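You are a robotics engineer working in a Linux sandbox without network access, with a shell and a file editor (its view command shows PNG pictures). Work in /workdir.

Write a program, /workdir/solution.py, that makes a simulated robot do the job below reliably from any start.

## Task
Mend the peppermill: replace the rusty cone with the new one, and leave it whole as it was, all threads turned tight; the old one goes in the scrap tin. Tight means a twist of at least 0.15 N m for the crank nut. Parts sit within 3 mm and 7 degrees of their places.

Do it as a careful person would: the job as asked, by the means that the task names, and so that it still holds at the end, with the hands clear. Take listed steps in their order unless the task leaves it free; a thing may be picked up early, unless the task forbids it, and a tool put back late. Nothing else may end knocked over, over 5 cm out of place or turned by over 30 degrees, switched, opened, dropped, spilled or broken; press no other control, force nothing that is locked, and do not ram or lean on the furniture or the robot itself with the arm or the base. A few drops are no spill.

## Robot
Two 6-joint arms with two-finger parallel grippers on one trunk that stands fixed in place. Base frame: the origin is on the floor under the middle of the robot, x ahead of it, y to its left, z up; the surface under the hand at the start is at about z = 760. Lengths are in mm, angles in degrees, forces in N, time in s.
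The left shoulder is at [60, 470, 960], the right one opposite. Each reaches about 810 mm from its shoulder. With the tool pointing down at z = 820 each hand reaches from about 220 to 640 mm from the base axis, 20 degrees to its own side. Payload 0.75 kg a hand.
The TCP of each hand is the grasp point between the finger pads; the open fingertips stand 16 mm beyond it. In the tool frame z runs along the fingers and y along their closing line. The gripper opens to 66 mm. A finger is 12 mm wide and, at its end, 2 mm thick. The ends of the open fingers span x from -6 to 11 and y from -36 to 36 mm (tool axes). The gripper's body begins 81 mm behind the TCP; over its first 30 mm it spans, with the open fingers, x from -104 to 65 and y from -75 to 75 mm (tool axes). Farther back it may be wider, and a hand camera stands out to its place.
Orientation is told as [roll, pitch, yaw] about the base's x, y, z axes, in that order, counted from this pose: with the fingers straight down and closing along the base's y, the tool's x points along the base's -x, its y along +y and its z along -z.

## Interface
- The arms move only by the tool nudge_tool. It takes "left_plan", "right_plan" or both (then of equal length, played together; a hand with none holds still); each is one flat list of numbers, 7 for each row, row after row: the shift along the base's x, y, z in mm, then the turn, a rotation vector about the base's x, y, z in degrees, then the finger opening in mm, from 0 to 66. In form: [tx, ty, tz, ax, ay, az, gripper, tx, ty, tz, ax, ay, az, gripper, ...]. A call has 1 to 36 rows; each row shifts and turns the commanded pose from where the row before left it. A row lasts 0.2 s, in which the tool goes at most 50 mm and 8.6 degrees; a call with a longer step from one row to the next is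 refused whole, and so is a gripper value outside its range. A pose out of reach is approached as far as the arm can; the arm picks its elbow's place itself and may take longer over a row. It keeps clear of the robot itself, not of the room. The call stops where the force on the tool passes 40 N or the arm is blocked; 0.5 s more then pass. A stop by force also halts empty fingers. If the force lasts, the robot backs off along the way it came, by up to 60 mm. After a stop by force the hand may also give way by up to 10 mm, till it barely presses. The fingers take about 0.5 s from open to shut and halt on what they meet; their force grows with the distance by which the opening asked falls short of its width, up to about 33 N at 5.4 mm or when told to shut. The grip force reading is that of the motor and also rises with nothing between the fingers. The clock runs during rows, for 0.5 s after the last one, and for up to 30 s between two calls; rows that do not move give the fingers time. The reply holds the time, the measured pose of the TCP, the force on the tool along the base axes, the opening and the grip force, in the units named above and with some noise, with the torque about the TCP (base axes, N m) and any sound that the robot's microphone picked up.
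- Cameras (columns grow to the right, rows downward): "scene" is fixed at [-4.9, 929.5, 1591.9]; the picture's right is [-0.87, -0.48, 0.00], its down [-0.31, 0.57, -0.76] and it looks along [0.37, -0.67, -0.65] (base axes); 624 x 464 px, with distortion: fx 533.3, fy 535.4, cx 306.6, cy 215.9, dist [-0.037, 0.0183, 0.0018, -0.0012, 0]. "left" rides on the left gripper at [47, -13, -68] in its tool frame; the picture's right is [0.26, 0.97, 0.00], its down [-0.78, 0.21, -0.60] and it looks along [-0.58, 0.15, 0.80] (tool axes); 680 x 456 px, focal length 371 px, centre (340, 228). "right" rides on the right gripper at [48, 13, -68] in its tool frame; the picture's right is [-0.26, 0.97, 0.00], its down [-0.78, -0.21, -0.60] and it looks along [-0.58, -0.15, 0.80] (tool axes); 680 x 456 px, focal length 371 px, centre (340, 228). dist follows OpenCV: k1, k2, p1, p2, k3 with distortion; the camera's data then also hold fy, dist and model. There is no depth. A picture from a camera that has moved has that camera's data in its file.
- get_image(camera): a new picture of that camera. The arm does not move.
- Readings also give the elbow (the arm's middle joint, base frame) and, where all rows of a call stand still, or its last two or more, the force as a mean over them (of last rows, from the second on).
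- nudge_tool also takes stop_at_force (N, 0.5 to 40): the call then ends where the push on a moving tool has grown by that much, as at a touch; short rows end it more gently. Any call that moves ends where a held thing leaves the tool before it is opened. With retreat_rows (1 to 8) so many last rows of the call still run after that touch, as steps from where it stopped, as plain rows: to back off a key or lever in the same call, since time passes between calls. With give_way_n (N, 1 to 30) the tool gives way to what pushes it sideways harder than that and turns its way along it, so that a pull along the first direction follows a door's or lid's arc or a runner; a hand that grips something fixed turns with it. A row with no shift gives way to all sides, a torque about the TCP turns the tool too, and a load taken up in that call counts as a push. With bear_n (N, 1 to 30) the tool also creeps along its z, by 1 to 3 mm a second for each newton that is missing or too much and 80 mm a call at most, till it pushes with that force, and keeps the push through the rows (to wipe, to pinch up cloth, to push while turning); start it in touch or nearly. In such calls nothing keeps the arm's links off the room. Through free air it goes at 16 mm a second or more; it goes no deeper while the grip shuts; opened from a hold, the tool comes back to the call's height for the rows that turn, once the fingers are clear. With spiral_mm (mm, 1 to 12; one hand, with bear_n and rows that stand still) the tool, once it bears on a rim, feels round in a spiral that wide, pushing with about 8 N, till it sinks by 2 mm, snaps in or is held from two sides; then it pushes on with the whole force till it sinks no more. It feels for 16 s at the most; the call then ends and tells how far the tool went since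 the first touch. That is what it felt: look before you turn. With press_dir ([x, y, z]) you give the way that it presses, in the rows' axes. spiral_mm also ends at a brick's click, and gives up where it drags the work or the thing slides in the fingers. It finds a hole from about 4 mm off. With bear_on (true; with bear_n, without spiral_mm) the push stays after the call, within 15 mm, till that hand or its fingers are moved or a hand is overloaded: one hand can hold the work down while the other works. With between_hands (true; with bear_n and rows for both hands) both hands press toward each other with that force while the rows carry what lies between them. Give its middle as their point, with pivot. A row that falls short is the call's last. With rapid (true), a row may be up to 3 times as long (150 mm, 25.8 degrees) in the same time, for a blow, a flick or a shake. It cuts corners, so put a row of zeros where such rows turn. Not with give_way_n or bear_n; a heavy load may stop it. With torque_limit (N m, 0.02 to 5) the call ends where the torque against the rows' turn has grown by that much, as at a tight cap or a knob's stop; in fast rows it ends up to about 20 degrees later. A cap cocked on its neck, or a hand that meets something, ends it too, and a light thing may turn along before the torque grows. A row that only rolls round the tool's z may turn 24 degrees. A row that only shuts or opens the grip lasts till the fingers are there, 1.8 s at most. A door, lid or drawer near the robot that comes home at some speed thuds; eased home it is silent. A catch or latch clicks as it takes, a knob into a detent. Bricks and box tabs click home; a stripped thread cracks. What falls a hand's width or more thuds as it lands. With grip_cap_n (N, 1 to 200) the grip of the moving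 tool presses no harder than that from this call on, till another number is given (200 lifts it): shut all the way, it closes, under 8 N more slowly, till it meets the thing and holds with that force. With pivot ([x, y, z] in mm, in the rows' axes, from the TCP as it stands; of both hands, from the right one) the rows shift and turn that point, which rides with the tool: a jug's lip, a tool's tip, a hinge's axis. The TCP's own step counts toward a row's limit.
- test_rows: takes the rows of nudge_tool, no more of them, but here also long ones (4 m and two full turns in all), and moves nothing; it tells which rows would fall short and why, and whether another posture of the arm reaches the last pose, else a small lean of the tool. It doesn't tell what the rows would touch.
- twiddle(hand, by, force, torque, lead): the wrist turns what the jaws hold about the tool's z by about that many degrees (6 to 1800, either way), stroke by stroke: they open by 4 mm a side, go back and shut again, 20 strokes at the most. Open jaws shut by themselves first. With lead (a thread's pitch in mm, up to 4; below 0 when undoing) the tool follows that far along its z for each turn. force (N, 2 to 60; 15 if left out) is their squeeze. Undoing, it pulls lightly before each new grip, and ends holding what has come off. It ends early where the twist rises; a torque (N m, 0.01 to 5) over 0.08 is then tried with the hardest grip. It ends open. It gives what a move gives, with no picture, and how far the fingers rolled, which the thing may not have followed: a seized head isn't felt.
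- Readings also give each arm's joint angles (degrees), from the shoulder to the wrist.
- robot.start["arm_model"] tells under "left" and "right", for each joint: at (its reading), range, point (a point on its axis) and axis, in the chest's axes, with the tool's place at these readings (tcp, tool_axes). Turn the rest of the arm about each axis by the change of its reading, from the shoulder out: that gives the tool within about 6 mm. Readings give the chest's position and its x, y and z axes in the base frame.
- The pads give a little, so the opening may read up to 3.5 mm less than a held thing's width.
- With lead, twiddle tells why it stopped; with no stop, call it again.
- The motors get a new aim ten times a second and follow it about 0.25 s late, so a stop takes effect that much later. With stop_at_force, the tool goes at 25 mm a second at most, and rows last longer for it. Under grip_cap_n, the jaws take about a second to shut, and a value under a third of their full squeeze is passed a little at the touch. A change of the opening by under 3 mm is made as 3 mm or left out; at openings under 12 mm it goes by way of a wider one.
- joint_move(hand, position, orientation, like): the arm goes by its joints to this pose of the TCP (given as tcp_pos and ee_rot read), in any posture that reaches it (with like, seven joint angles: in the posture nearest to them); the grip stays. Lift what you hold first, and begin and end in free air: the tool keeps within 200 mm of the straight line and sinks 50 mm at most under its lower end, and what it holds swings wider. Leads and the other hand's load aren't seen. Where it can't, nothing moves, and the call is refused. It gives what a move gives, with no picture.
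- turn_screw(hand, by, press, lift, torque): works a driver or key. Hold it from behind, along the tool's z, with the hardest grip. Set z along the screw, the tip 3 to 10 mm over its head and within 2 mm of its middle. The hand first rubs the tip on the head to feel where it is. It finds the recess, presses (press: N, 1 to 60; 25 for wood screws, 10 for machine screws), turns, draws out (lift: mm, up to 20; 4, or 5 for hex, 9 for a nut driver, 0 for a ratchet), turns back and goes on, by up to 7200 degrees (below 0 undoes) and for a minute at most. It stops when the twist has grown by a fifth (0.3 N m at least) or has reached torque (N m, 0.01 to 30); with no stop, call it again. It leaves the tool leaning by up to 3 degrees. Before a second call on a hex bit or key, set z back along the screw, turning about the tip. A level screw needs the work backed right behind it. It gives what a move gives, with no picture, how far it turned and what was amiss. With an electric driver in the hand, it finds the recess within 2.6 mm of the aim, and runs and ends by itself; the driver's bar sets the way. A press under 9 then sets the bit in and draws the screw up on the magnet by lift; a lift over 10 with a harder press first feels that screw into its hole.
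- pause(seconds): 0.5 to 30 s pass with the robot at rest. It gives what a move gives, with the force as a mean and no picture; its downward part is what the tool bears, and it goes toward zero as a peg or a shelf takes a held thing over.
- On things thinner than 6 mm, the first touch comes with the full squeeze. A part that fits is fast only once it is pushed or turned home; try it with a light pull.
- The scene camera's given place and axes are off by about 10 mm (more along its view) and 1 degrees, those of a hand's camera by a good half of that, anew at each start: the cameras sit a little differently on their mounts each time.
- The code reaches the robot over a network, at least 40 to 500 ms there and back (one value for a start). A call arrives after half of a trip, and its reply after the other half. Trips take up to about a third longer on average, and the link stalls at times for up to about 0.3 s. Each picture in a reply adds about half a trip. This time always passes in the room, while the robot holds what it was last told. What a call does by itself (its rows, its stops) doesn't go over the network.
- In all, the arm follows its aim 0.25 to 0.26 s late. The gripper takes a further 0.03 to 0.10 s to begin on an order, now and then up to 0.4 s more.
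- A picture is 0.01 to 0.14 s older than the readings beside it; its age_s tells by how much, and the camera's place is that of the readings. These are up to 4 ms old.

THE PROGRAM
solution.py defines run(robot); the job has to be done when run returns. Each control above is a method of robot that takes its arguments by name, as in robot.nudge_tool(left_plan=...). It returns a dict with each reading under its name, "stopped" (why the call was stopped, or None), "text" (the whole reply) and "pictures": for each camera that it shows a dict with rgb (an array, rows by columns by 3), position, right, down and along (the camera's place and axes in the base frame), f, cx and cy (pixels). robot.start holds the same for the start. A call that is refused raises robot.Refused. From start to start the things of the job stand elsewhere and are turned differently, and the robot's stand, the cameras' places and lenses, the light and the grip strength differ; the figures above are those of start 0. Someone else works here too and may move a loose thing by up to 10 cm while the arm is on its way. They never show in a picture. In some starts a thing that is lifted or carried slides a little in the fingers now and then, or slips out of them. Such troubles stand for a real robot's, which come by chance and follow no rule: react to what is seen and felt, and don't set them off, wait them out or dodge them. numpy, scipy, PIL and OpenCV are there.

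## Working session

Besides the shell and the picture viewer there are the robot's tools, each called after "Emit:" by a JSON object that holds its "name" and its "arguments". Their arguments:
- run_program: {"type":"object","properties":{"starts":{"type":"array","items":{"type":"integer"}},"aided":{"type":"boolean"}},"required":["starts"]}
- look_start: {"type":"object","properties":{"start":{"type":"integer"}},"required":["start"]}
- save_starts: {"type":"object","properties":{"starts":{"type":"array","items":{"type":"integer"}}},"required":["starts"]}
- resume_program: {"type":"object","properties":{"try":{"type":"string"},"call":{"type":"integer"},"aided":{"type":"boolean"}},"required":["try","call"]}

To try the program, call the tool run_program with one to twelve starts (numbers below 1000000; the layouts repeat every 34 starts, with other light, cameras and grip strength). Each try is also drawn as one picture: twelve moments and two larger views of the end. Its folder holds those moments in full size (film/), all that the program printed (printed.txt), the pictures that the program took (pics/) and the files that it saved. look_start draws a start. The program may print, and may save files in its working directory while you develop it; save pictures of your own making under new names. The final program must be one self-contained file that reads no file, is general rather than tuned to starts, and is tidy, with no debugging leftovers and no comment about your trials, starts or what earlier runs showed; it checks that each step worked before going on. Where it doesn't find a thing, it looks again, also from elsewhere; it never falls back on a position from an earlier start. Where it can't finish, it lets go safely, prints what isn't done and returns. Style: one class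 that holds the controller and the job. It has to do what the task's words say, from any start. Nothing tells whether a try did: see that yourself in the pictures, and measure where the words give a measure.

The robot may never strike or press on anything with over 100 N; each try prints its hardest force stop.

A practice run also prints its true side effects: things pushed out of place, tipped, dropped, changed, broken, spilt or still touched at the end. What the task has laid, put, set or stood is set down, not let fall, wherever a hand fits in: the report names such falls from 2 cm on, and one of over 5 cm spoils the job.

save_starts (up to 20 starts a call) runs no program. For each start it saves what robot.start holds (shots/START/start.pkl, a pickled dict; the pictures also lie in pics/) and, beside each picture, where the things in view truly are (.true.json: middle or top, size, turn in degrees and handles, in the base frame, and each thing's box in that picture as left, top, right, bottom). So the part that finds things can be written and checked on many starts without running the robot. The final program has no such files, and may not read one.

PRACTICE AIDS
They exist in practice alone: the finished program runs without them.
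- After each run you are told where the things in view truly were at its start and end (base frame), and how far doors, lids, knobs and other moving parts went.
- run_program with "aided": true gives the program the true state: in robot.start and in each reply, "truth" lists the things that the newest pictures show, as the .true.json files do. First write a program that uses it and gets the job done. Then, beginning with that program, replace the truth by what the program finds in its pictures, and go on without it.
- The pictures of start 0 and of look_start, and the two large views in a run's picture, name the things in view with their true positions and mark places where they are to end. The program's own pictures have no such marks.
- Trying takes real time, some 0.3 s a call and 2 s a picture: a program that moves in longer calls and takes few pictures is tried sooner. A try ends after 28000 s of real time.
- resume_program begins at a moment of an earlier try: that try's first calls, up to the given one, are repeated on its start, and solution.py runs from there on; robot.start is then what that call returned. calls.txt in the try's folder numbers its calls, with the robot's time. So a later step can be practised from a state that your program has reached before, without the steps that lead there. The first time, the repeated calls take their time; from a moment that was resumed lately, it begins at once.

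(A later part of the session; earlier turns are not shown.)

Emit:
{"name": "run_program", "arguments": {"starts": [138,172,174,154,156,177], "aided": false}}

```text
start 138: the program ran to its end; ended at 1411 s after 847 calls; force stops 0; side effects: none; picture: runs/047_start138/film.png
truly, at the start (base frame, mm): peppermill middle [469.0, 76.0, 851.0], turned -99.0 degrees; new cone middle [538.0, 358.0, 789.0], turned -33.0 degrees; brass hopper middle [475.0, 75.0, 868.0], turned -99.0 degrees; hopper lid middle [475.0, 75.0, 906.0], turned -99.0 degrees; mill crank middle [469.0, 42.0, 938.0], turned -99.0 degrees; crank nut middle [475.0, 75.0, 940.0], turned -99.0 degrees; scrap top [507.0, -222.0, 764.0], turned -91.0 degrees; spares board middle [518.0, 311.0, 771.0], turned -72.0 degrees; scrap tin middle [507.0, -222.0, 772.0], turned -91.0 degrees
truly, at the end (base frame, mm): peppermill middle [470.0, 83.0, 851.0], turned -110.0 degrees; brass hopper middle [476.0, 81.0, 868.0], turned -66.0 degrees; hopper lid middle [476.0, 81.0, 906.0], turned -104.0 degrees; mill crank middle [463.0, 50.0, 938.0], turned -112.0 degrees; crank nut middle [475.0, 81.0, 940.0], turned 80.0 degrees; rusty cone middle [509.0, -221.0, 783.0], turned -133.0 degrees; scrap top [507.0, -222.0, 764.0], turned -91.0 degrees; spares board middle [519.0, 311.0, 771.0], turned -72.0 degrees; scrap tin middle [507.0, -222.0, 772.0], turned -91.0 degrees
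truly, parts that move: nutcracker lever turns from 0 (shut) to 100 (open) degrees: 100 at the start, 100 to 100 on the way, 100 at the end
The peppermill is mended; its nut bore a twist of 0.33 N m.

start 172: the program ran to its end; ended at 1392 s after 847 calls; force stops 0; side effects: none; picture: runs/047_start172/film.png
truly, at the start (base frame, mm): peppermill middle [469.0, 76.0, 851.0], turned -99.0 degrees; new cone middle [538.0, 358.0, 789.0], turned -33.0 degrees; brass hopper middle [475.0, 75.0, 868.0], turned -99.0 degrees; hopper lid middle [475.0, 75.0, 906.0], turned -99.0 degrees; mill crank middle [469.0, 42.0, 938.0], turned -99.0 degrees; crank nut middle [475.0, 75.0, 940.0], turned -99.0 degrees; scrap top [507.0, -222.0, 764.0], turned -91.0 degrees; scrap tin middle [507.0, -222.0, 772.0], turned -91.0 degrees
truly, at the end (base frame, mm): peppermill middle [471.0, 80.0, 851.0], turned -103.0 degrees; brass hopper middle [476.0, 78.0, 868.0], turned -58.0 degrees; hopper lid middle [476.0, 78.0, 906.0], turned 138.0 degrees; mill crank middle [466.0, 47.0, 938.0], turned -108.0 degrees; crank nut middle [476.0, 78.0, 940.0], turned 167.0 degrees; rusty cone middle [509.0, -222.0, 783.0], turned -139.0 degrees; scrap top [507.0, -222.0, 764.0], turned -91.0 degrees; spares board middle [519.0, 311.0, 771.0], turned -72.0 degrees; scrap tin middle [507.0, -222.0, 772.0], turned -91.0 degrees
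truly, parts that move: nutcracker lever turns from 0 (shut) to 100 (open) degrees: 100 at the start, 100 to 100 on the way, 100 at the end
The peppermill is mended; its nut bore a twist of 0.32 N m.

start 174: the program ran to its end; ended at 1480 s after 807 calls; force stops 0; side effects: none; picture: runs/047_start174/film.png
truly, at the start (base frame, mm): peppermill middle [454.0, 97.0, 851.0], turned -77.0 degrees; new cone middle [419.0, 223.0, 774.0], turned 125.0 degrees; brass hopper middle [460.0, 98.0, 868.0], turned -77.0 degrees; hopper lid middle [460.0, 98.0, 906.0], turned -77.0 degrees; mill crank middle [467.0, 66.0, 938.0], turned -77.0 degrees; crank nut middle [460.0, 98.0, 940.0], turned -77.0 degrees; scrap top [533.0, -218.0, 764.0], turned -87.0 degrees; spares board middle [501.0, 281.0, 771.0], turned -76.0 degrees; scrap tin middle [533.0, -218.0, 772.0], turned -87.0 degrees
truly, at the end (base frame, mm): peppermill middle [451.0, 106.0, 851.0], turned -78.0 degrees; brass hopper middle [457.0, 108.0, 868.0], turned 177.0 degrees; hopper lid middle [457.0, 108.0, 906.0], turned -77.0 degrees; mill crank middle [462.0, 74.0, 938.0], turned -82.0 degrees; crank nut middle [457.0, 107.0, 940.0], turned 111.0 degrees; rusty cone middle [537.0, -212.0, 783.0], turned -113.0 degrees; scrap top [533.0, -218.0, 764.0], turned -87.0 degrees; spares board middle [501.0, 281.0, 771.0], turned -76.0 degrees; scrap tin middle [533.0, -218.0, 772.0], turned -87.0 degrees
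truly, parts that move: nutcracker lever turns from 0 (shut) to 100 (open) degrees: 100 at the start, 100 to 100 on the way, 100 at the end
The peppermill is mended; its nut bore a twist of 0.33 N m.

start 154: the program ran to its end; ended at 1376 s after 758 calls; force stops 0; side effects: none; picture: runs/047_start154/film.png
truly, at the start (base frame, mm): peppermill middle [463.0, 108.0, 851.0], turned -64.0 degrees; new cone middle [520.0, 345.0, 789.0], turned 4.0 degrees; brass hopper middle [469.0, 110.0, 868.0], turned -64.0 degrees; hopper lid middle [469.0, 110.0, 906.0], turned -64.0 degrees; mill crank middle [483.0, 80.0, 938.0], turned -64.0 degrees; crank nut middle [469.0, 110.0, 940.0], turned -64.0 degrees; scrap top [525.0, -166.0, 764.0], turned -62.0 degrees; scrap tin middle [525.0, -166.0, 772.0], turned -62.0 degrees
truly, at the end (base frame, mm): peppermill middle [455.0, 123.0, 851.0], turned -66.0 degrees; brass hopper middle [460.0, 126.0, 868.0], turned -65.0 degrees; hopper lid middle [460.0, 126.0, 906.0], turned -65.0 degrees; mill crank middle [471.0, 94.0, 938.0], turned -71.0 degrees; crank nut middle [460.0, 125.0, 940.0], turned 138.0 degrees; rusty cone middle [526.0, -164.0, 783.0], turned -49.0 degrees; scrap top [525.0, -166.0, 764.0], turned -62.0 degrees; spares board middle [522.0, 310.0, 771.0], turned -111.0 degrees; scrap tin middle [525.0, -166.0, 772.0], turned -62.0 degrees
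truly, parts that move: nutcracker lever turns from 0 (shut) to 100 (open) degrees: 100 at the start, 100 to 100 on the way, 100 at the end
The peppermill is mended; its nut bore a twist of 0.32 N m.

start 156: the program ran to its end; ended at 1547 s after 749 calls; force stops 0; side effects: none; picture: runs/047_start156/film.png
truly, at the start (base frame, mm): peppermill middle [457.0, 103.0, 851.0], turned -96.0 degrees; new cone middle [505.0, 305.0, 789.0], turned 21.0 degrees; brass hopper middle [463.0, 102.0, 868.0], turned -96.0 degrees; hopper lid middle [463.0, 102.0, 906.0], turned -96.0 degrees; mill crank middle [459.0, 69.0, 938.0], turned -96.0 degrees; crank nut middle [463.0, 102.0, 940.0], turned -96.0 degrees; scrap top [483.0, -207.0, 764.0], turned -94.0 degrees; spares board middle [456.0, 304.0, 771.0], turned -92.0 degrees; scrap tin middle [483.0, -207.0, 772.0], turned -94.0 degrees; peppermill leaflet middle [711.0, 96.0, 893.0], turned -93.0 degrees
truly, at the end (base frame, mm): peppermill middle [454.0, 109.0, 851.0], turned -98.0 degrees; brass hopper middle [459.0, 108.0, 868.0], turned -54.0 degrees; hopper lid middle [460.0, 109.0, 906.0], turned 37.0 degrees; mill crank middle [452.0, 76.0, 938.0], turned -103.0 degrees; crank nut middle [459.0, 108.0, 940.0], turned 130.0 degrees; rusty cone middle [484.0, -209.0, 783.0], turned -146.0 degrees; scrap top [483.0, -207.0, 764.0], turned -94.0 degrees; spares board middle [456.0, 304.0, 771.0], turned -92.0 degrees; scrap tin middle [483.0, -207.0, 772.0], turned -94.0 degrees
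truly, parts that move: nutcracker lever turns from 0 (shut) to 100 (open) degrees: 100 at the start, 100 to 100 on the way, 100 at the end
The peppermill is mended; its nut bore a twist of 0.32 N m.

start 177: the program ran to its end; ended at 1862 s after 866 calls; force stops 0; side effects: none; picture: runs/047_start177/film.png
truly, at the start (base frame, mm): peppermill middle [393.0, 119.0, 851.0], turned -63.0 degrees; new cone middle [361.0, 359.0, 789.0], turned 61.0 degrees; brass hopper middle [398.0, 122.0, 868.0], turned -63.0 degrees; hopper lid middle [398.0, 122.0, 906.0], turned -63.0 degrees; mill crank middle [413.0, 92.0, 938.0], turned -63.0 degrees; crank nut middle [398.0, 122.0, 940.0], turned -63.0 degrees; scrap top [427.0, -130.0, 764.0], turned -70.0 degrees; scrap tin middle [427.0, -130.0, 772.0], turned -70.0 degrees; spares board middle [390.0, 378.0, 771.0], turned -68.0 degrees
truly, at the end (base frame, mm): peppermill middle [387.0, 130.0, 851.0], turned -58.0 degrees; brass hopper middle [392.0, 133.0, 868.0], turned -57.0 degrees; hopper lid middle [392.0, 133.0, 906.0], turned -72.0 degrees; mill crank middle [411.0, 104.0, 933.0], turned -58.0 degrees; crank nut middle [507.0, 101.0, 772.0], turned -62.0 degrees; rusty cone middle [432.0, -127.0, 783.0], turned -21.0 degrees; scrap top [427.0, -130.0, 764.0], turned -70.0 degrees; spares board middle [390.0, 378.0, 771.0], turned -68.0 degrees; scrap tin middle [427.0, -130.0, 772.0], turned -70.0 degrees
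truly, parts that move: coffee mill crank turns from 0 (shut) to 360 (open) degrees: 0 at the start, 0 to 0 on the way, 0 at the end
Setback: the nut is not on its seat.
Setback: the hand cannot get at the nut.
Setback: the hand cannot get at the nut.
Setback: the hand cannot get at the nut.
Setback: the hand cannot get at the nut.
Setback: the hand cannot get at the nut.
Setback: the hand cannot get at the nut.
Setback: the hand cannot get at the nut.
Setback: the hand cannot get at the nut.
Setback: the hand cannot get at the nut.
Setback: the hand cannot get at the nut.
Setback: the hand cannot get at the nut.
Setback: the hand cannot get at the nut.
Setback: the hand cannot get at the nut.
Setback: the hand cannot get at the nut.
Setback: the hand cannot get at the nut.
Setback: the hand cannot get at the nut.
Setback: the hand cannot get at the nut.
Setback: the hand cannot get at the nut.
Setback: the hand cannot get at the nut.
Setback: the hand cannot get at the nut.
Not done: the nut is not in its place; the nut is not tightened.
```

```bash
cd /workdir; ls; ls runs | tail -20; ls runs/047_start177; wc -l src/*.py solution.py
```

```text
__pycache__
build.sh
core.py
final_045.py
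pics
runs
shots
solution.py
src
src_bak_032
src_bak_037
src_bak_039
src_bak_042
src_bak_044
src_bak_046
start0
tools
v
045_start130
045_start131
045_start132
045_start133
046_start134
046_start135
046_start136
046_start137
046_start138
046_start139
046_start140
046_start141
046_start142
046_start143
047_start138
047_start154
047_start156
047_start172
047_start174
047_start177
calls.pkl
calls.txt
film
film.png
log.txt
pics
printed.txt
settle.txt
solution.py
state_199.pkl
state_219.pkl
state_239.pkl
state_260.pkl
state_284.pkl
state_306.pkl
state_345.pkl
state_375.pkl
state_38.pkl
state_403.pkl
state_433.pkl
state_462.pkl
state_50.pkl
state_571.pkl
state_577.pkl
state_597.pkl
state_601.pkl
state_611.pkl
state_615.pkl
state_625.pkl
state_629.pkl
state_639.pkl
state_643.pkl
state_653.pkl
state_657.pkl
state_667.pkl
state_671.pkl
state_681.pkl
state_685.pkl
state_695.pkl
state_699.pkl
state_709.pkl
state_713.pkl
state_723.pkl
state_727.pkl
state_737.pkl
state_741.pkl
state_751.pkl
state_755.pkl
state_765.pkl
state_769.pkl
state_779.pkl
state_783.pkl
state_793.pkl
state_797.pkl
state_807.pkl
state_811.pkl
state_821.pkl
state_825.pkl
state_835.pkl
state_839.pkl
state_849.pkl
state_853.pkl
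state_863.pkl
state_866.pkl
v005.pkl
v005.png
v007.pkl
v007.png
v009.pkl
v009.png
v011.pkl
v011.png
v013.pkl
v013.png
v015.pkl
v015.png
v017.pkl
v017.png
v019.pkl
v019.png
v021.pkl
v021.png
v024.pkl
v024.png
v026.pkl
v026.png
v028.pkl
v028.png
v030.pkl
v030.png
v032.pkl
v032.png
v034.pkl
v034.png
v036.pkl
v036.png
v038.pkl
v038.png
v042.pkl
v042.png
v044.pkl
v044.png
v046.pkl
v046.png
v048.pkl
v048.png
v050.pkl
v050.png
v053.pkl
v053.png
v059.pkl
v059.png
v069.pkl
v069.png
v084.pkl
v084.png
v093.pkl
v093.png
v103.pkl
v103.png
v118.pkl
v118.png
v132.pkl
v132.png
v144.pkl
v144.png
v154.pkl
v154.png
v163.pkl
v163.png
v174.pkl
v174.png
v185.pkl
v185.png
v199.pkl
v199.png
v202.pkl
v202.png
v209.pkl
v209.png
v211.pkl
v211.png
v213.pkl
v213.png
v222.pkl
v222.png
v229.pkl
v229.png
v231.pkl
v231.png
v233.pkl
v233.png
v242.pkl
v242.png
v250.pkl
v250.png
v252.pkl
v252.png
v254.pkl
v254.png
v263.pkl
v263.png
v274.pkl
v274.png
v276.pkl
v276.png
v278.pkl
v278.png
v287.pkl
v287.png
v296.pkl
v296.png
v298.pkl
v298.png
v300.pkl
v300.png
v310.pkl
v310.png
v312.pkl
v312.png
v315.pkl
v315.png
v317.pkl
v317.png
v320.pkl
v320.png
v327.pkl
v327.png
v329.pkl
v329.png
v338.pkl
v338.png
v340.pkl
v340.png
v343.pkl
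v343.png
v345.pkl
v345.png
v349.pkl
v349.png
v351.pkl
v351.png
v354.pkl
v354.png
v361.pkl
v361.png
v363.pkl
v363.png
v375.pkl
v375.png
v378.pkl
v378.png
v380.pkl
v380.png
v383.pkl
v383.png
v391.pkl
v391.png
v393.pkl
v393.png
v403.pkl
v403.png
v406.pkl
v406.png
v408.pkl
v408.png
v411.pkl
v411.png
v418.pkl
v418.png
v420.pkl
v420.png
v433.pkl
v433.png
v436.pkl
v436.png
v438.pkl
v438.png
v441.pkl
v441.png
v451.pkl
v451.png
v453.pkl
v453.png
v462.pkl
v462.png
v465.pkl
v465.png
v467.pkl
v467.png
v470.pkl
v470.png
v477.pkl
v477.png
v479.pkl
v479.png
v484.pkl
v484.png
v492.pkl
v492.png
v497.pkl
v497.png
v509.pkl
v509.png
v517.pkl
v517.png
v524.pkl
v524.png
v536.pkl
v536.png
v548.pkl
v548.png
v560.pkl
v560.png
v571.pkl
v571.png
v575.pkl
v575.png
v577.pkl
v577.png
v580.pkl
v580.png
v582.pkl
v582.png
v584.pkl
v584.png
v586.pkl
v586.png
v588.pkl
v588.png
v590.pkl
v590.png
v592.pkl
v592.png
v595.pkl
v595.png
v597.pkl
v597.png
v601.pkl
v601.png
v604.pkl
v604.png
v606.pkl
v606.png
v609.pkl
v609.png
v611.pkl
v611.png
v615.pkl
v615.png
v618.pkl
v618.png
v620.pkl
v620.png
v623.pkl
v623.png
v625.pkl
v625.png
v629.pkl
v629.png
v632.pkl
v632.png
v634.pkl
v634.png
v637.pkl
v637.png
v639.pkl
v639.png
v643.pkl
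v643.png
v646.pkl
v646.png
v648.pkl
v648.png
v651.pkl
v651.png
v653.pkl
v653.png
v657.pkl
v657.png
v660.pkl
v660.png
v662.pkl
v662.png
v665.pkl
v665.png
v667.pkl
v667.png
v671.pkl
v671.png
v674.pkl
v674.png
v676.pkl
v676.png
v679.pkl
v679.png
v681.pkl
v681.png
v685.pkl
v685.png
v688.pkl
v688.png
v690.pkl
v690.png
v693.pkl
v693.png
v695.pkl
v695.png
v699.pkl
v699.png
v702.pkl
v702.png
v704.pkl
v704.png
v707.pkl
v707.png
v709.pkl
v709.png
v713.pkl
v713.png
v716.pkl
v716.png
v718.pkl
v718.png
v721.pkl
v721.png
v723.pkl
v723.png
v727.pkl
v727.png
v730.pkl
v730.png
v732.pkl
v732.png
v735.pkl
v735.png
v737.pkl
v737.png
v741.pkl
v741.png
v744.pkl
v744.png
v746.pkl
v746.png
v749.pkl
v749.png
v751.pkl
v751.png
v755.pkl
v755.png
v758.pkl
v758.png
v760.pkl
v760.png
v763.pkl
v763.png
v765.pkl
v765.png
v769.pkl
v769.png
v772.pkl
v772.png
v774.pkl
v774.png
v777.pkl
v777.png
v779.pkl
v779.png
v783.pkl
v783.png
v786.pkl
v786.png
v788.pkl
v788.png
v791.pkl
v791.png
v793.pkl
v793.png
v797.pkl
v797.png
v800.pkl
v800.png
v802.pkl
v802.png
v805.pkl
v805.png
v807.pkl
v807.png
v811.pkl
v811.png
v814.pkl
v814.png
v816.pkl
v816.png
v819.pkl
v819.png
v821.pkl
v821.png
v825.pkl
v825.png
v828.pkl
v828.png
v830.pkl
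v830.png
v833.pkl
v833.png
v835.pkl
v835.png
v839.pkl
v839.png
v842.pkl
v842.png
v844.pkl
v844.png
v847.pkl
v847.png
v849.pkl
v849.png
v853.pkl
v853.png
v856.pkl
v856.png
v858.pkl
v858.png
v861.pkl
v861.png
v863.pkl
v863.png
   113 src/a_geometry.py
   279 src/b_shapes.py
   159 src/c_models.py
   537 src/d_job.py
    63 src/dev.py
   709 src/e_job.py
     2 src/exp.py
    11 src/exp2.py
    22 src/exp_drop.py
    10 src/exp_hand.py
     3 src/exp_id.py
  1862 solution.py
  3770 total
```

```bash
cd /workdir; cat src/e_job.py
```

```text
    # Finding the parts

    def stands(self):
        """The things on which a part may come to rest: pose, shape and height of each."""
        return [stand for stand in ((self.board, BOARD, 10), (self.tin, TIN, 4), (self.mill, BASE, 77))
                if stand[0] is not None]

    def ground(self, point):
        """The point under this one on which a thing would rest."""
        point = np.array([*point[:2], self.table])
        for place, shape, height in self.stands():
            if distances(carry(inv(place), [point + (0, 0, 5)]), shape)[0] < 0:
                return point + (0, 0, height)
        return point

    def postures(self, name, point):
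        """The ways in which a part may rest at a point."""
        return [resting(name, self.ground(point), turn([0, 0, yaw]) @ turn([tilt, 0, 0])) for tilt in PARTS[name].tilts
                for yaw in (range(0, 360, 15) if tilt % 180 or name == "crank" else (0,))]

    def judge(self, views, name):
        """A function that fits a part near a pose. A fit counts less if it sinks into the ground or floats over it,
        and where the ground shows inside its outline; but the new cone mirrors the table."""
        part, board = PARTS[name], [] if self.board is None else placed(BOARD[:1], self.board)
        grounds = np.array([plain(view, silhouette(view, board)) | bare_table(view) & (name != "new cone")
                            for view in views])
        supports = self.trunk + board + placed(PLATE, self.mill)

        def fit(start, spread=LOOSE):
            score, place = refine(views, part.shape, start, spread)
            inside = np.array([silhouette(view, part.shape, place) & (view.free > 0) for view in views])
            afloat = max(abs(self.headroom(carry(place, part.corners), supports, False).min() - 4) - 8, 0)
            return score * (inside & ~grounds).sum() / (inside.sum() + 1) / (1 + (afloat / 5) ** 2), place

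        return fit

    def blobs(self, view):
        """Narrows a view down to the open table, and gives the points at which something lies on it."""
        bare, pixels = bare_table(view), np.dstack(np.indices(view.free.shape)[::-1])
        ground = on_level(view, pixels, self.table)
        near = norm(ground[..., :2] - self.arms[view.hand].points[1, :2], axis=2) < WRIST + STRETCH
        view.free &= charted(self.open, ground) & near & ~silhouette(view, self.holders(), margin=5)
        patches, count = ndimage.label(ndimage.binary_opening(~bare & (view.free > 0), iterations=2))
        found = sorted((pixels[patches == label] for label in range(1, count + 1)), key=len, reverse=True)
        return [on_level(view, patch.mean(0), self.table + 15) for patch in found[:5] if len(patch) > 60]

    def candidates(self, views, name):
        """The poses at which a part seems to lie in these views, the likeliest first."""
        shape, known, fits, places = PARTS[name].shape, self.known(spare=name), [], []
        fit = self.judge([self.aimed(view, known) for view in views], name)
        for view in (self.aimed(view, known) for view in views):
            for point in self.blobs(view):
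                fits += [fit(place) for _, place in locate(view, shape, self.postures(name, point), 45, LOOSE, 2)]
        for stand, _, height in self.stands():
            points = carry(stand, list(product((-28, 28), (-28, 28), (height,))))
            higher = [body for body in known if body.ends[..., 2].max() > points[0, 2] + 3]
            views = [self.aimed(view, higher) for view in views]
            fit, guesses = self.judge(views, name), [guess for point in points for guess in self.postures(name, point)]
            shown = [covering(view, view.free > 0, points, 50).mean() for view in views]
            for view in (views[k] for k in np.argsort(shown)[-2:] if shown[k] > 0.5):
                fits += [fit(place) for _, place in locate(view, shape, guesses, 45, LOOSE, 5)]
        for score, place in sorted(fits, key=SCORE, reverse=True):
            if score > 0.05 and all(norm(middle(name, place) - middle(name, other)) > 35 for other in places):
                places.append(place)
        return places[:3]

    def close_views(self, hand, name, guess):
        """Two close pictures of a part, from the sides where the least of it is hidden; what hides it is left out."""
        point, points = middle(name, guess), carry(guess, PARTS[name].corners[::3])
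        others, views = self.known(spare=name), []
        targets = [self.vantage(hand, point, 125, swing, lean) for swing, lean in SIDES]
        targets = [target for target in targets if self.reaches(hand, target)] or targets[:2]
        merits = np.array([min(self.in_sight(hand, target, points, others), 0.9) - 0.005 * rank
                           - target[2, 3] / 700 for rank, target in enumerate(targets)])
        eyes = np.array([carry(target, self.arms[hand].mount[:3, 3]) for target in targets])
        for _ in range(2):
            best = merits.argmax()
            views.append(self.aimed(self.look_from(hand, targets[best]),
                                    [body for body in others if hidden(points, eyes[best], [body]).any()]))
            merits -= np.maximum(1 - norm(eyes - eyes[best], axis=1) / 70, 0)
        return views

    def examine(self, hand, name, guess):
        """Looks closely at where a part is thought to be; gives the best fit with its score."""
        part, views = PARTS[name], self.close_views(hand, name, guess)
        fit = self.judge(views, name)
        fits = [fit(guess, (3, 3, 2, 2, 2, 6))]
        if fits[0][0] < part.sure + 0.14 or slant(guess) > 8:
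            guesses = [guess] + self.postures(name, middle(name, guess))
            fits += [fit(place) for view in views for _, place in locate(view, part.shape, guesses, 55, LOOSE, 5)]
        score, place = max(fits, key=SCORE)
        self.note("examine", name, score, place)
        return score, upright(place[:3, 3], bearing(place[:, 0])) if slant(place) < 8 else place

    def guesses(self, hand, name):
        """Where a part may be: where it last was, then round there or round the board, then anywhere on the table."""
        if name in self.places:
            yield self.places[name]
        near = self.places.pop(name, self.board if name == "new cone" else None)
        if near is not None:
            yield from self.candidates([self.watch(hand, near[:3, 3], 235, swing) for swing in (-60, 0, 55)], name)
        views = self.sweep(hand, self.setbacks)
        if hand == LEFT:
            self.spot_board(views)
        yield from self.candidates(views, name)

    def find(self, hand, name):
        """Examines guess after guess till a fit is beyond doubt, and takes the best.

        A fit counts less where the hand came for the part in vain."""
        self.set_gap(hand, OPEN)
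        fits, sure = [], PARTS[name].sure
        for guess in self.guesses(hand, name):
            score, place = self.examine(hand, name, guess)
            if score > sure:
                fits.append((score * 0.85 ** sum(norm(place[:3, 3] - point) < 15 for point in self.misses), place))
                if fits[-1][0] > 1.25 * sure:
                    break
        if not fits:
            raise Trouble(f"the {name} was not found")
        self.places[name] = max(fits, key=SCORE)[1]

    def seek(self, name):
        """Looks for a part with the nearer hand, then with the other."""
        hand = RIGHT if name in self.places and self.places[name][1, 3] < 0 else LEFT
        try:
            self.find(hand, name)
        except Trouble:
            self.find(OTHER[hand], name)

    def find_tin(self):
        self.set_gap(RIGHT, OPEN)
        for attempt in range(3):
            if self.tin is not None:
                views = [self.watch(RIGHT, self.tin[:3, 3], 170, swing) for swing in (-25, 25)]
                score, tin = refine(views, TIN, self.tin, (6, 6, 2, 1, 1, 5))
                self.note("tin", "", score, tin)
                if score > SURE:
                    self.tin = tin
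                    return
            self.spot_tin(self.sweep(RIGHT, attempt))
        raise Trouble("the tin was not found")

    def track_mill(self, view):
        """Follows the mill from where it was last seen, unless a held part hides it."""
        arm, loose = self.arms[view.hand], [name for name in ("crank", "nut") if name in self.fitted]
        covers = [body for name in loose for body in placed(PARTS[name].shape, self.part_on_mill(name))]
        covers += placed(PARTS[arm.held].shape, self.tool(view.hand) @ arm.grip) if arm.held else []
        view, shape = self.aimed(view, covers), self.mill_shape(without=loose)
        if arm.held == "hopper" and (self.tool(view.hand) @ arm.grip - self.mill)[2, 3] > PIN_TOP - 30:
            view.free |= np.all([silhouette(view, [rim], self.tool(view.hand) @ arm.grip) for rim in BORE], axis=0)
        score, place = refine([view], shape, self.mill, (3, 3, 1.5, 0.4, 0.4, 2), shown=0.1 if arm.held else 0.3)
        if score < SURE and arm.held and contour(view, shape, self.mill)[3].mean() < 0.1:
            return
        if score < SURE:
            score, place = locate(view, shape, [self.mill @ upright((0, 0, 0), yaw) for yaw in (-15, 0, 15)], 70,
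                                  (10, 10, 2, 0.4, 0.4, 8))[0]
        self.note("mill", "", score, place)
        if score < SURE - 0.06:
            raise Trouble("the mill is not where it was")
        self.mill = upright(carry(place, (0, 0, 165)) - (0, 0, 165), bearing(place[:, 0]))

    def find_mill(self):
        for attempt in range(3):
            try:
                return self.track_mill(self.watch(LEFT, carry(self.mill, (0, 0, 95)), 260))
            except Trouble:
                yaw = bearing(self.mill[:, 0])
                self.spot_mill(self.sweep(LEFT, attempt))
                self.mill = upright(self.mill[:3, 3], yaw + wrapped(bearing(self.mill[:, 0]) - yaw, 90))
                self.home = self.mill[:3, 3]
        raise Trouble("the mill was not found")

    def sight_on_shaft(self, view, name, heights):
        """How far over its seat a part is on the shaft, trying these heights; None if it isn't seen there.

        A fit below the seat counts less, for there it follows the edges of the part beneath."""
        spread = (0.5, 0.5, 2, 2, 4, 5) if name == "crank" else (0.4, 0.4, 2, 1.5, 1.5, 1)
        seat = raised(self.mill, PARTS[name].seat)
        score, place = max((refine([view], PARTS[name].shape, raised(seat, height) @ droop, spread, (6, 3, 3))
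                            for height in heights for droop in DROOPS[:3 if name == "crank" else 1]), key=SCORE)
        self.note("shaft", name, score, place)
        height = place[2, 3] - seat[2, 3]
        return height if score / (1 + min(height + 1, 0) ** 2 / 2) > 0.85 * PARTS[name].sure else None

    def measure_grip(self, view):
        """Finds how the held part lies in the fingers; tells whether it was seen there."""
        arm, tool = self.arms[view.hand], self.tool(view.hand)
        shape, guess = PARTS[arm.held].shape, tool @ arm.grip
        score, place = refine([view], shape, guess, (1.5, 1.5, 2, 4, 4, 3))
        if score < PARTS[arm.held].sure + 0.14:
            pivots = [tool @ pose((0, 0, PINCH), turn([0, tilt, 0])) @ pose((0, 0, -PINCH)) @ arm.grip
                      for tilt in range(-30, 31, 10)]
            score, place = max([(score, place)] + locate(view, shape, pivots, 30, (4, 4, 4, 8, 8, 8)), key=SCORE)
        self.note("grip", arm.held, score, place)
        if score > PARTS[arm.held].sure:
            arm.grip = inv(tool) @ place
        return score > PARTS[arm.held].sure

    # Handling the parts

    def seating(self, name, grip, grace):
        """The hand's pose that puts a part on its seat, facing outward if the part is round; None if there is none."""
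        part = PARTS[name]
        outward = self.radial(LEFT, self.mill[:3, 3]) + 90 - bearing((self.mill @ inv(grip))[:, 1])
        for yaw in (0,) if name == "crank" else outward + np.array(sorted(range(-180, 180, 15), key=abs)):
            target = self.mill @ upright((0, 0, part.seat), yaw) @ inv(grip)
            if all(self.reaches(LEFT, raised(target, height), grace) for height in (PIN_TOP + 10 - part.seat, 0)):
                return target
        return None

    def suits_mill(self, name, grasp, grace=0):
        """Whether a part can be put on the shaft with this grasp."""
        return (slant(grasp) > 180 - SHAFT_LEAN - max(grace, 0) and girth(name, grasp) == PARTS[name].holds[0][2]
                and self.seating(name, inv(grasp), grace) is not None)

    def grasps(self, hand, name, place, holds):
        """The poses of the hand, in the part's frame, that pinch it at these holds, the easiest first.

        A pose counts as harder if the part cannot be stood up from it, or if one like it has just failed."""
        standing, radial = slant(place) < 8, self.radial(hand, place[:3, 3])
        yaws = np.arange(0, 360, 15) + radial - bearing(place[:, 0]) * standing
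        leans = (0, 4, 8, 12, 16, 22, 30, 38, 46) if standing else (0, 15, 30, 45, 60, 70, *range(90, 181, 15))

        def effort(grasp):
            target, lean = place @ grasp, (180 - slant(grasp)) * (standing or name != "old cone")
            return (lean + 180 - slant(target) + abs(wrapped(bearing(target[:, 1]) - 90 - radial)) / 8
                    + 60 * abs(target[2, 1]) + (200 + lean) * (lean > PARTS[name].topple + WRIST_TILT + 3)
                    + sum(max(40 - norm(difference(target, failed)), 0) for failed in self.blocked))

        grasps = [grasping(hold, yaw, lean * side) for hold in holds for lean in leans for side in (1, -1)
                  for yaw in ((0, 180) if name == "crank" and not hold[0] else yaws)]
        ends = [grasping_ends(name, yaw, side) for yaw in yaws for side in (1, -1) if name != "crank"]
        return [grasp for group in (grasps, ends) for grasp in sorted(group, key=effort) if slant(place @ grasp) > 120]

    def choose_grasp(self, hand, name, place, anyhow=False):
        """The easiest pose for the hand in the part's frame, or None. Unless any will do, it is one that suits the
        mill, if possible with reach to spare, for the part never lies in the fingers quite as planned."""
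        on_shaft, holds = name in self.fitted, PARTS[name].holds
        rise = PIN_TOP + 10 - (place[2, 3] - self.mill[2, 3]) if on_shaft else 35
        fitting = not (anyhow or on_shaft or name == "old cone" or slant(place) > 8)
        grasps = self.grasps(hand, name, place, holds if anyhow or slant(place) > 60 else holds[:1])
        grasps = [grasp for grasp in grasps if not on_shaft or slant(grasp) > 180 - SHAFT_LEAN]
        for boldness in range(4 if anyhow else 2):
            solids = self.obstacles([name] + ["mill"] * on_shaft + ["board", "tin"] * (boldness > 1))
            for spare, grasp in product((2 * GRACE, GRACE, 0) if fitting else (0,), grasps):
< truncated lines 248-382 >
... if rights else place
        self.move(hand, raised(target, 30))

    def park(self, hand):
        self.set_down(hand, self.choose_spot(hand, self.arms[hand].held))

    def stand_aside(self, name, hand=LEFT):
        self.pick(hand, name)
        self.park(hand)

    def can_take(self, hand, name):
        return name in self.places and self.choose_grasp(hand, name, self.places[name], anyhow=True) is not None

    def bring(self, name):
        """Has the other hand bring a loose part over, if the hand that needs it cannot get at it."""
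        hand, self.handled = PARTS[name].hand, name
        if name not in self.fitted and not self.can_take(hand, name):
            self.seek(name)
            if not self.can_take(hand, name) and self.can_take(OTHER[hand], name):
                self.stand_aside(name, OTHER[hand])

    def slip_on(self, name):
        """Lets the held part down the shaft on to its seat; where it is held up, it is tried a little to the side."""
        arm, part = self.arms[LEFT], PARTS[name]
        rest, height = THREAD * (name == "nut"), PIN_TOP + 6 - part.seat
        self.travel(LEFT, raised(self.seating(name, arm.grip, GRACE), height + 6))
        for offset in FEELERS:
            self.check_hold(LEFT)
            view = self.look(LEFT)
            seen = self.measure_grip(view)
            self.track_mill(view)
            target = self.seating(name, arm.grip, GRACE)
            if target is None or not seen:
                raise Trouble(f"the {name} lies askew in the fingers")
            target = pose(offset) @ target
            self.settle(LEFT, raised(target, height), 0.5, 2.5)
            self.note("aimed", name, 0, raised(target, height))
            stops = [step - part.seat - 5 for step in part.steps if rest + 5 < step - part.seat < height + 3]
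            stuck = self.lower(LEFT, target, stops + [rest - 1.5])
            self.note("lowered", name, stuck or 0, target)
            if stuck is None or stuck < rest + 4.5:
                self.release(LEFT)
                self.fitted[name] = rest
                self.move(LEFT, raised(target, rest + 35))
                return
            height = stuck + 3
            self.move(LEFT, raised(target, height), touching=True)
        raise Trouble(f"the {name} does not go down the shaft")

    def inspect(self, name):
        """Looks whether a part is on the shaft, and how far over its seat."""
        self.fitted.pop(name, None)
        view = self.watch(LEFT, carry(self.mill, (0, 0, PARTS[name].seat + 10)), 240,
                          (0, 35, -35)[self.setbacks % 3], 10)
        heights = np.arange(0, PIN_TOP + 2 - PARTS[name].seat, 4)
        height = self.sight_on_shaft(view, name, heights)
        if height is not None:
            self.fitted[name] = height
        self.track_mill(view)
        if height is not None:
            height = self.sight_on_shaft(view, name, [height])
            self.fitted[name] = height if height is None or height > 3.5 or name == "nut" else 0.0
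        if self.fitted.get(name) is None:
            self.fitted.pop(name, None)
        return self.fitted.get(name)

    # The nut

    def over_nut(self, roll):
        """The hand's pose for turning the nut, as upright as the arm's reach allows, with the last joint at roll.

        It is a little toward the mill's first place, so that stroke after stroke does not walk the mill away."""
        drift = (self.mill[:3, 3] - self.home) * (1, 1, 0)
        place = pose(-drift * min(0.1, 1 / (norm(drift) + 1e-9))) @ self.part_on_mill("nut")
        yaw = self.radial(LEFT, place[:3, 3])
        for lean in range(12):
            target = pointing(carry(place, (0, 0, 12)), yaw, lean) @ pose((0, 0, -PINCH))
            if norm(self.outreach(LEFT, target)) < STRETCH + 4:
                break
        return shifted(target, np.array([0, 0, 0, 0, 0, self.joints_for(LEFT, target)[5] - roll]))

    def grip_nut(self, roll):
        """Takes the nut, clear of the crank, with the last joint at roll, having looked at how high it stands.

        A grip beside the nut's axis would swing the mill round, and is taken anew."""
        self.move(LEFT, self.over_nut(roll), stride=20)
        view = self.look(LEFT)
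        self.track_mill(view)
        height = self.sight_on_shaft(view, "nut", [self.fitted["nut"]])
        if height is None:
            raise Trouble("the nut is not seen on the shaft")
        self.fitted["nut"] = max(height, 0)
        for within in (1.1, 1.2, 1.4, 1.7, 2.5):
            self.settle(LEFT, self.over_nut(roll), 0.6, 1.6)
            gripped = self.pinch(LEFT, NUT_WIDTH)
            self.note("nut", "", height, self.over_nut(roll))
            off = carry(inv(self.over_nut(roll)) @ self.tool(LEFT), (0, 0, PINCH))
            if gripped and abs(off[0]) < within and -4 < off[2] - PINCH < 3:
                return
            self.release(LEFT)
        raise Trouble("the fingers missed the nut")

    def bear_down(self):
        """Presses the mill on to the table by its nut, so that it does not turn along.

        The shoulder and the elbow alone do that, for the wrist would also push sideways."""
        arm = self.arms[LEFT]
        sag = self.slack(LEFT, arm.joints)[0]
        self.send(LEFT, [kinematics(arm, arm.joints + sag - 1.5 * (sag - arm.bias) * (0, 1, 1, 0, 0, 0))[0]] * 2)

    def approach_nut(self):
        self.handled = "nut"
        self.set_gap(LEFT, opening(NUT_WIDTH))
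        self.travel(LEFT, raised(self.over_nut(0), 30))
        self.track_mill(self.look(LEFT))
        self.move(LEFT, raised(self.over_nut(0), 22))
        self.settle(LEFT, raised(self.over_nut(0), 22), 1.5, 4)
        if self.lower(LEFT, self.over_nut(0), (8, 0)) is not None:
            raise Trouble("the fingers met something on their way to the nut")

    def leave_nut(self):
        self.move(LEFT, self.over_nut(0), stride=20)
        self.move(LEFT, raised(self.over_nut(0), 30))

    def unscrew(self):
        """Breaks the nut loose by two short turns, and runs it up the thread till it is free."""
        self.approach_nut()
        for angle in (-25, -40) if self.fitted["nut"] < 1 else ():
            self.grip_nut(wrapped(self.arms[LEFT].joints[5], FACET))
            self.bear_down()
            self.roll(LEFT, angle)
            self.note("moments", "", 0, [self.reply["left_moment"][2]])
            self.release(LEFT)
        turned = self.fitted["nut"] / PITCH * 360
        while turned < (THREAD / PITCH + 1.2) * 360:
            self.grip_nut(-STROKE / 2)
            self.roll(LEFT, -STROKE, PITCH * STROKE / 360)
            self.release(LEFT)
            turned += STROKE
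            self.fitted["nut"] = min(self.fitted["nut"] + PITCH * STROKE / 360, THREAD)
        if self.fitted["nut"] < THREAD - 1.5:
            raise Trouble("the nut does not come up the thread")
        self.fitted["nut"] = THREAD
        self.leave_nut()
        self.face_crank([self.watch(LEFT, carry(self.mill, (0, 0, 165)), 270)])

    def twist(self, angle):
        """Turns the nut on by a step, and gives the moment against that."""
        self.roll(LEFT, angle, -PITCH * angle / 360)
        return self.reply["left_moment"][2]

    def screw(self):
        """Screws the nut down, in small steps toward the end, till it resists; then tightens it."""
        self.approach_nut()
        moments, start = [], self.fitted["nut"]
        for stroke in range(14):
            self.grip_nut(STROKE / 2)
            if stroke == 5 and self.fitted["nut"] > max(start - 1.5, THREAD / 2):
                self.release(LEFT)
                self.leave_nut()
                self.put_on("nut")
                raise Trouble("the nut does not catch the thread")
            steps, seated = 6 if self.fitted["nut"] > 2.6 else 18, False
            for _ in range(steps):
                moments.append(self.twist(STROKE / steps))
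                seated = moments[-1] > min(np.median(moments), IDLE) + 0.1
                if seated:
                    break
            self.note("moments", "", 0, moments[-steps:])
            self.release(LEFT)
            if not seated:
                self.fitted["nut"] = max(self.fitted["nut"] - PITCH * STROKE / 360, 0)
            elif any(self.tighten(min(np.median(moments), IDLE)) > enough for enough in (FIRM - 0.03, TIGHT, TIGHT)):
                self.tight = self.fitted["nut"] < 2.5
                self.leave_nut()
                if self.tight:
                    return
                break
        raise Trouble("the nut does not come tight on its seat")

    def tighten(self, idle):
        """Takes the seated nut by its flats and turns it on till it is firm or the pads slip; gives the twist borne."""
        self.grip_nut(wrapped(self.arms[LEFT].joints[5] + 3, FACET) + FACET)
        start = self.tool(LEFT)[:3, 3]
        self.bear_down()
        moments = [self.twist(4) - idle for _ in range(2)]
        for _ in range(10):
            moments.append(self.twist(4) - idle)
            self.borne = np.mean(sorted(moments)[-3:])
            slipping = self.borne > max(TIGHT, moments[-1] + 0.06) or norm(self.tool(LEFT)[:3, 3] - start) > 3.5
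            if self.borne > FIRM or slipping:
                break
        self.note("moments", "", norm(self.tool(LEFT)[:3, 3] - start), moments)
        self.release(LEFT)
        return self.borne

    # The job

    def scrap(self):
        """The right hand puts the old cone in the tin."""
        name = "old cone"
        self.bring(name)
        if not self.in_tin(self.places[name]):
            self.find_tin()
            self.pick(RIGHT, name)
            self.set_down(RIGHT, self.spot_in_tin())
        self.find(RIGHT, name)
        self.find_tin()
        self.scrapped = self.in_tin(self.places[name])

    def in_tin(self, place):
        return self.tin is not None and (np.abs(carry(inv(self.tin), middle("old cone", place))) < (45, 35, 35)).all()

    def spot_in_tin(self):
        """A pose in the tin for the held cone: upright if the grip allows it, else as it lies in an upright hand."""
        arm, solids = self.arms[RIGHT], self.obstacles(spare=["tin"])
        grasp, radial = inv(arm.grip), self.radial(RIGHT, self.tin[:3, 3])
        for level in (turn([0, 0, 90 - bearing(grasp[:, 1])]), DOWN @ arm.grip[:3, :3]):
            for lean, swing in product((0, 8, 16, 30), (0, 45, -45, 90, -90, 180)):
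                rotation = turn(heading(radial - 90) * lean) @ turn([0, 0, radial + swing]) @ level
                place = resting("old cone", self.ground(self.tin[:3, 3]), rotation)
                if slant(place @ grasp) > 145 and self.fits(RIGHT, place @ grasp, opening(arm.width), solids):
                    return raised(place, 4)
        raise Trouble("the hand cannot reach into the tin")

    def take_apart(self):
        top = max(self.fitted, key=["old cone", *STACK].index)
        if top == "nut" and self.fitted["nut"] < THREAD:
            self.unscrew()
        else:
            self.stand_aside(top)

    def seated(self, name):
        return self.fitted.get(name, np.inf) <= (THREAD + 3 if name == "nut" else 0)

    def put_on(self, name):
        """Fits a part; one that can't be taken in a way that suits the mill is first stood up somewhere else."""
        self.bring(name)
        self.pick(LEFT, name)
        grip = self.arms[LEFT].grip
        if not self.suits_mill(name, inv(grip), GRACE / 2):
            self.shun(self.tool(LEFT) @ grip)
            return self.park(LEFT)
        self.slip_on(name)
        if self.inspect(name) is None:
            self.places[name] = self.part_on_mill(name)
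        if not self.seated(name):
            raise Trouble(f"the {name} is not on its seat")

    def next_step(self):
        """What has to be done next, or None."""
        if "old cone" in self.fitted:
            if "new cone" not in self.places:
                return lambda: self.find(LEFT, "new cone")
            if slant(self.places["new cone"]) > 8:
                return lambda: self.stand_aside("new cone")
            return self.take_apart
        if not self.scrapped:
            return self.scrap
        for name in STACK:
            if not self.seated(name):
                return lambda: self.put_on(name)
        return None if self.tight else self.screw

    def empty_hand(self, hand):
        """Stands aside what the hand still holds and lifts it clear; notes where a part that slipped out was lost."""
        arm = self.arms[hand]
        if arm.held and not self.holds(hand):
            self.places[arm.held], arm.held = upright(self.ground(self.tool(hand)[:3, 3])), None
        if arm.held:
            self.park(hand)
        elif arm.gap == 0:
            self.release(hand)
        self.lift(hand, np.clip(self.table + 250 - self.tool(hand)[2, 3], 0, 60))
        self.set_gap(hand, OPEN)

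    def recover(self):
        """Empties the hand and looks at the mill again, where the part last handled may be; makes room if need be."""
        self.empty_hand(self.busy)
        self.find_mill()
        name, other, self.in_the_way = self.handled, self.in_the_way, None
        if name and norm((self.places.get(name, self.mill) - self.mill)[:2, 3]) < 40 and not (
                name == "new cone" and "old cone" in self.fitted):
            if self.inspect(name) is not None:
                self.places.pop(name, None)
        if other and other != "old cone":
            self.stand_aside(other)

    def withdraw(self):
        """Lets go of everything and takes the hands away."""
        for _ in range(3):
            try:
                self.empty_hand(self.busy)
                return self.travel(self.busy, ASIDE[self.busy])
            except Trouble as trouble:
                print(f"While withdrawing: {trouble}.")

    def undone(self):
        missing = [f"the {name} is not in its place" for name in STACK if not self.seated(name)]
        return (["the old cone is not in the tin"] * (not self.scrapped) + missing
                + ["the nut is not tightened"] * (not self.tight))

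    def mend(self):
        """Works step by step; after a setback it takes stock and goes on from there."""
        step = self.survey
        for _ in range(4 * PATIENCE):
            try:
                step()
                step = self.next_step()
            except (Trouble, ValueError) as trouble:
                self.note("trouble", str(trouble), 0, None)
                print(f"Setback: {trouble}.")
                self.setbacks += 1
                step = self.recover if self.ready else self.survey
            if step is None or self.setbacks > PATIENCE:
                break
        self.withdraw()
        if self.undone():
            print("Not done: " + "; ".join(self.undone()) + ".")
        else:
            print(f"The peppermill is mended; its nut bore a twist of {self.borne:.2f} N m.")

    def note(self, *a):
        pass


def run(robot):
    Mender(robot).mend()
```

```bash
cd /workdir; sed -n 244,386p src/e_job.py
```

```text
        grasps = [grasp for grasp in grasps if not on_shaft or slant(grasp) > 180 - SHAFT_LEAN]
        for boldness in range(4 if anyhow else 2):
            solids = self.obstacles([name] + ["mill"] * on_shaft + ["board", "tin"] * (boldness > 1))
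            for spare, grasp in product((2 * GRACE, GRACE, 0) if fitting else (0,), grasps):
                if (self.fits(hand, place @ grasp, opening(girth(name, grasp)), solids, rise, not boldness,
                              1 if boldness < 3 else 0.15)
                        and straddles(name, place, grasp) and (not fitting or self.suits_mill(name, grasp, -spare))):
                    return grasp
        return None

    def spots(self, hand, name, tilt, room):
        """The poses on the bare table at which the hand can leave what it holds, so tilted and with this much room,
        the handiest first. What is meant for the other hand goes between the arms."""
        arm, part = self.arms[hand], PARTS[name]
        grasp, solids, neighbours = inv(arm.grip), self.obstacles(), self.obstacles(spare=["board", "tin"])
        points = self.cells(0)[::4, ::4][self.room[::4, ::4] > 28]
        points = points[distances(points + (0, 0, 10), neighbours) > room + 12]
        own, taker = (norm(points[:, :2] - self.arms[each].points[1, :2], axis=1) for each in (hand, part.hand))
        effort = norm((points - self.tool(hand)[:3, 3])[:, :2], axis=1) - 2 * np.minimum(charted(self.room, points), 70)
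        effort += 0.6 * own + 3 * np.maximum(own - 520, 0) if hand == part.hand else 10 * np.maximum(own, taker)
        axis = np.cross(grasp[:3, 2], (0, 0, -1))
        tilted = turn(axis / (norm(axis) + 1e-9) * tilt)
        for point in points[np.argsort(effort)][:300]:
            for swing in (0, 45, -45, 90, -90, 135, -135, 180):
                yaw = self.radial(hand, point) + swing - (bearing(grasp[:, 1]) - 90)
                place = resting(name, point, turn([0, 0, yaw]) @ tilted)
                corners = carry(place, part.corners[::3])
                if (charted(self.room, corners).min() > 14 and distances(corners, solids).min() > 10
                        and distances(corners, neighbours).min() > room
                        and self.fits(hand, raised(place @ grasp, 4), opening(arm.width), solids)):
                    yield place
                    if tilt <= part.topple:
                        break

    def shun(self, place):
        """Strikes a spot off the chart, so that nothing is left there again."""
        self.room[norm(CELLS - place[:2, 3], axis=2) < 25] = 0

    def choose_spot(self, hand, name):
        """Where to leave the held part: upright if the grip allows it, else so that the next grip is a better one."""
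        part, lean, fallback = PARTS[name], 180 - slant(self.arms[hand].grip), None
        tilts = [np.clip(lean - WRIST_TILT, 0, part.topple)] if lean < part.topple + WRIST_TILT + 7 else []
        tilts += [tilt for tilt in part.tilts if tilt > part.topple and abs(tilt - lean) < WRIST_TILT + 13] + [lean]
        for tilt, room in product(tilts, (55, 35)):
            for place in islice(self.spots(hand, name, tilt, room), 24):
                if tilt <= part.topple and hand == part.hand:
                    return place
                again = self.choose_grasp(part.hand, name, place)
                if again is not None and (hand != part.hand
                                          or 180 - slant(again) < max(part.topple + WRIST_TILT + 3, lean - 25)):
                    return place
                fallback = place if fallback is None else fallback
        if fallback is None:
            raise Trouble(f"there is no room for the {name}")
        return fallback

    def pick(self, hand, name):
        """Takes a part from the table or off the shaft."""
        arm, part, on_shaft = self.arms[hand], PARTS[name], name in self.fitted
        self.handled = name
        if not on_shaft:
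            self.find(hand, name)
        place = self.part_on_mill(name) if on_shaft else self.places[name]
        grasp = self.choose_grasp(hand, name, place)
        grasp = self.choose_grasp(hand, name, place, anyhow=True) if grasp is None else grasp
        if grasp is None:
            gaps = {other: norm((at - place)[:2, 3]) for other, at in self.places.items() if other != name}
            self.in_the_way = min((other for other in gaps if gaps[other] < 140), key=gaps.get, default=None)
            raise Trouble(f"the hand cannot get at the {name}")
        self.set_gap(hand, opening(girth(name, grasp)))
        self.travel(hand, raised(place @ grasp, 35))
        view = self.look(hand)
        if on_shaft:
            self.track_mill(view)
            place = self.part_on_mill(name)
        else:
            score, place = refine([view], part.shape, place, (2, 2, 0.7, 0.5, 0.5, 2))
            self.note("hover", name, score, place)
            if score < part.sure:
                self.misses.append(place[:3, 3])
                raise Trouble(f"the {name} is not where it was")
        target = place @ grasp
        self.move(hand, raised(target, 20))
        self.settle(hand, raised(target, 20), 1.5, 4)
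        self.blocked.append(target)
        if self.lower(hand, target, (8, 0)) is not None:
            raise Trouble(f"the fingers met something on their way to the {name}")
        self.settle(hand, target, 0.9, 1.6)
        if not self.pinch(hand, girth(name, grasp)):
            raise Trouble(f"the fingers missed the {name}")
        self.blocked = []
        self.note("closed", name, 0, target)
        arm.held, arm.grip = name, inv(self.tool(hand)) @ place
        self.places.pop(name, None)
        if on_shaft:
            self.draw_off(name, target)
        else:
            self.move(hand, raised(target, 18))
        self.check_hold(hand)
        self.measure_grip(self.look(hand))

    def draw_off(self, name, target):
        """Lifts the held part off the shaft, having seen that the mill stays behind."""
        height, level = self.fitted.pop(name), self.mill[2, 3]
        self.move(LEFT, raised(target, 7), stride=4, touching=True)
        mill, view = self.mill, self.look(LEFT)
        self.track_mill(view)
        if self.mill[2, 3] > level + 3:
            self.move(LEFT, target, stride=3, touching=True)
            self.release(LEFT)
            self.mill, self.fitted[name] = mill, min(height, THREAD - 2)
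            raise Trouble(f"the {name} is still fast on the shaft")
        self.move(LEFT, raised(target, PIN_TOP + 10 - PARTS[name].seat - height))

    def check_hold(self, hand):
        if not self.holds(hand):
            raise Trouble(f"the {self.arms[hand].held} has slipped out of the fingers")

    def set_down(self, hand, place):
        """Stands the held part at a pose and takes the hand away; one that isn't seen in the hand is felt down."""
        arm = self.arms[hand]
        name = arm.held
        self.travel(hand, raised(place, 25) @ inv(arm.grip))
        self.check_hold(hand)
        target, seen = place @ inv(arm.grip), self.measure_grip(self.look(hand))
        if seen and slant(inv(place) @ target @ arm.grip) < 15:
            target = place @ inv(arm.grip)
        else:
            place = resting(name, self.ground(place[:3, 3]), (target @ arm.grip)[:3, :3])
            target = place @ inv(arm.grip)
        self.settle(hand, raised(target, 18), 2.5, 4)
        stuck = self.lower(hand, target, (5, -1) if seen else range(12, -13, -4))
        self.note("down", name, stuck or 0, target)
        if seen and stuck is not None and stuck > 7:
            self.shun(place)
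            raise Trouble(f"something is in the way of the {name}")
        self.release(hand)
        rights = slant(place) < PARTS[name].topple + 2
        self.places[name] = upright(self.ground(place[:3, 3]), bearing(place[:, 0])) if rights else place
        self.move(hand, raised(target, 30))

    def park(self, hand):
        self.set_down(hand, self.choose_spot(hand, self.arms[hand].held))
```

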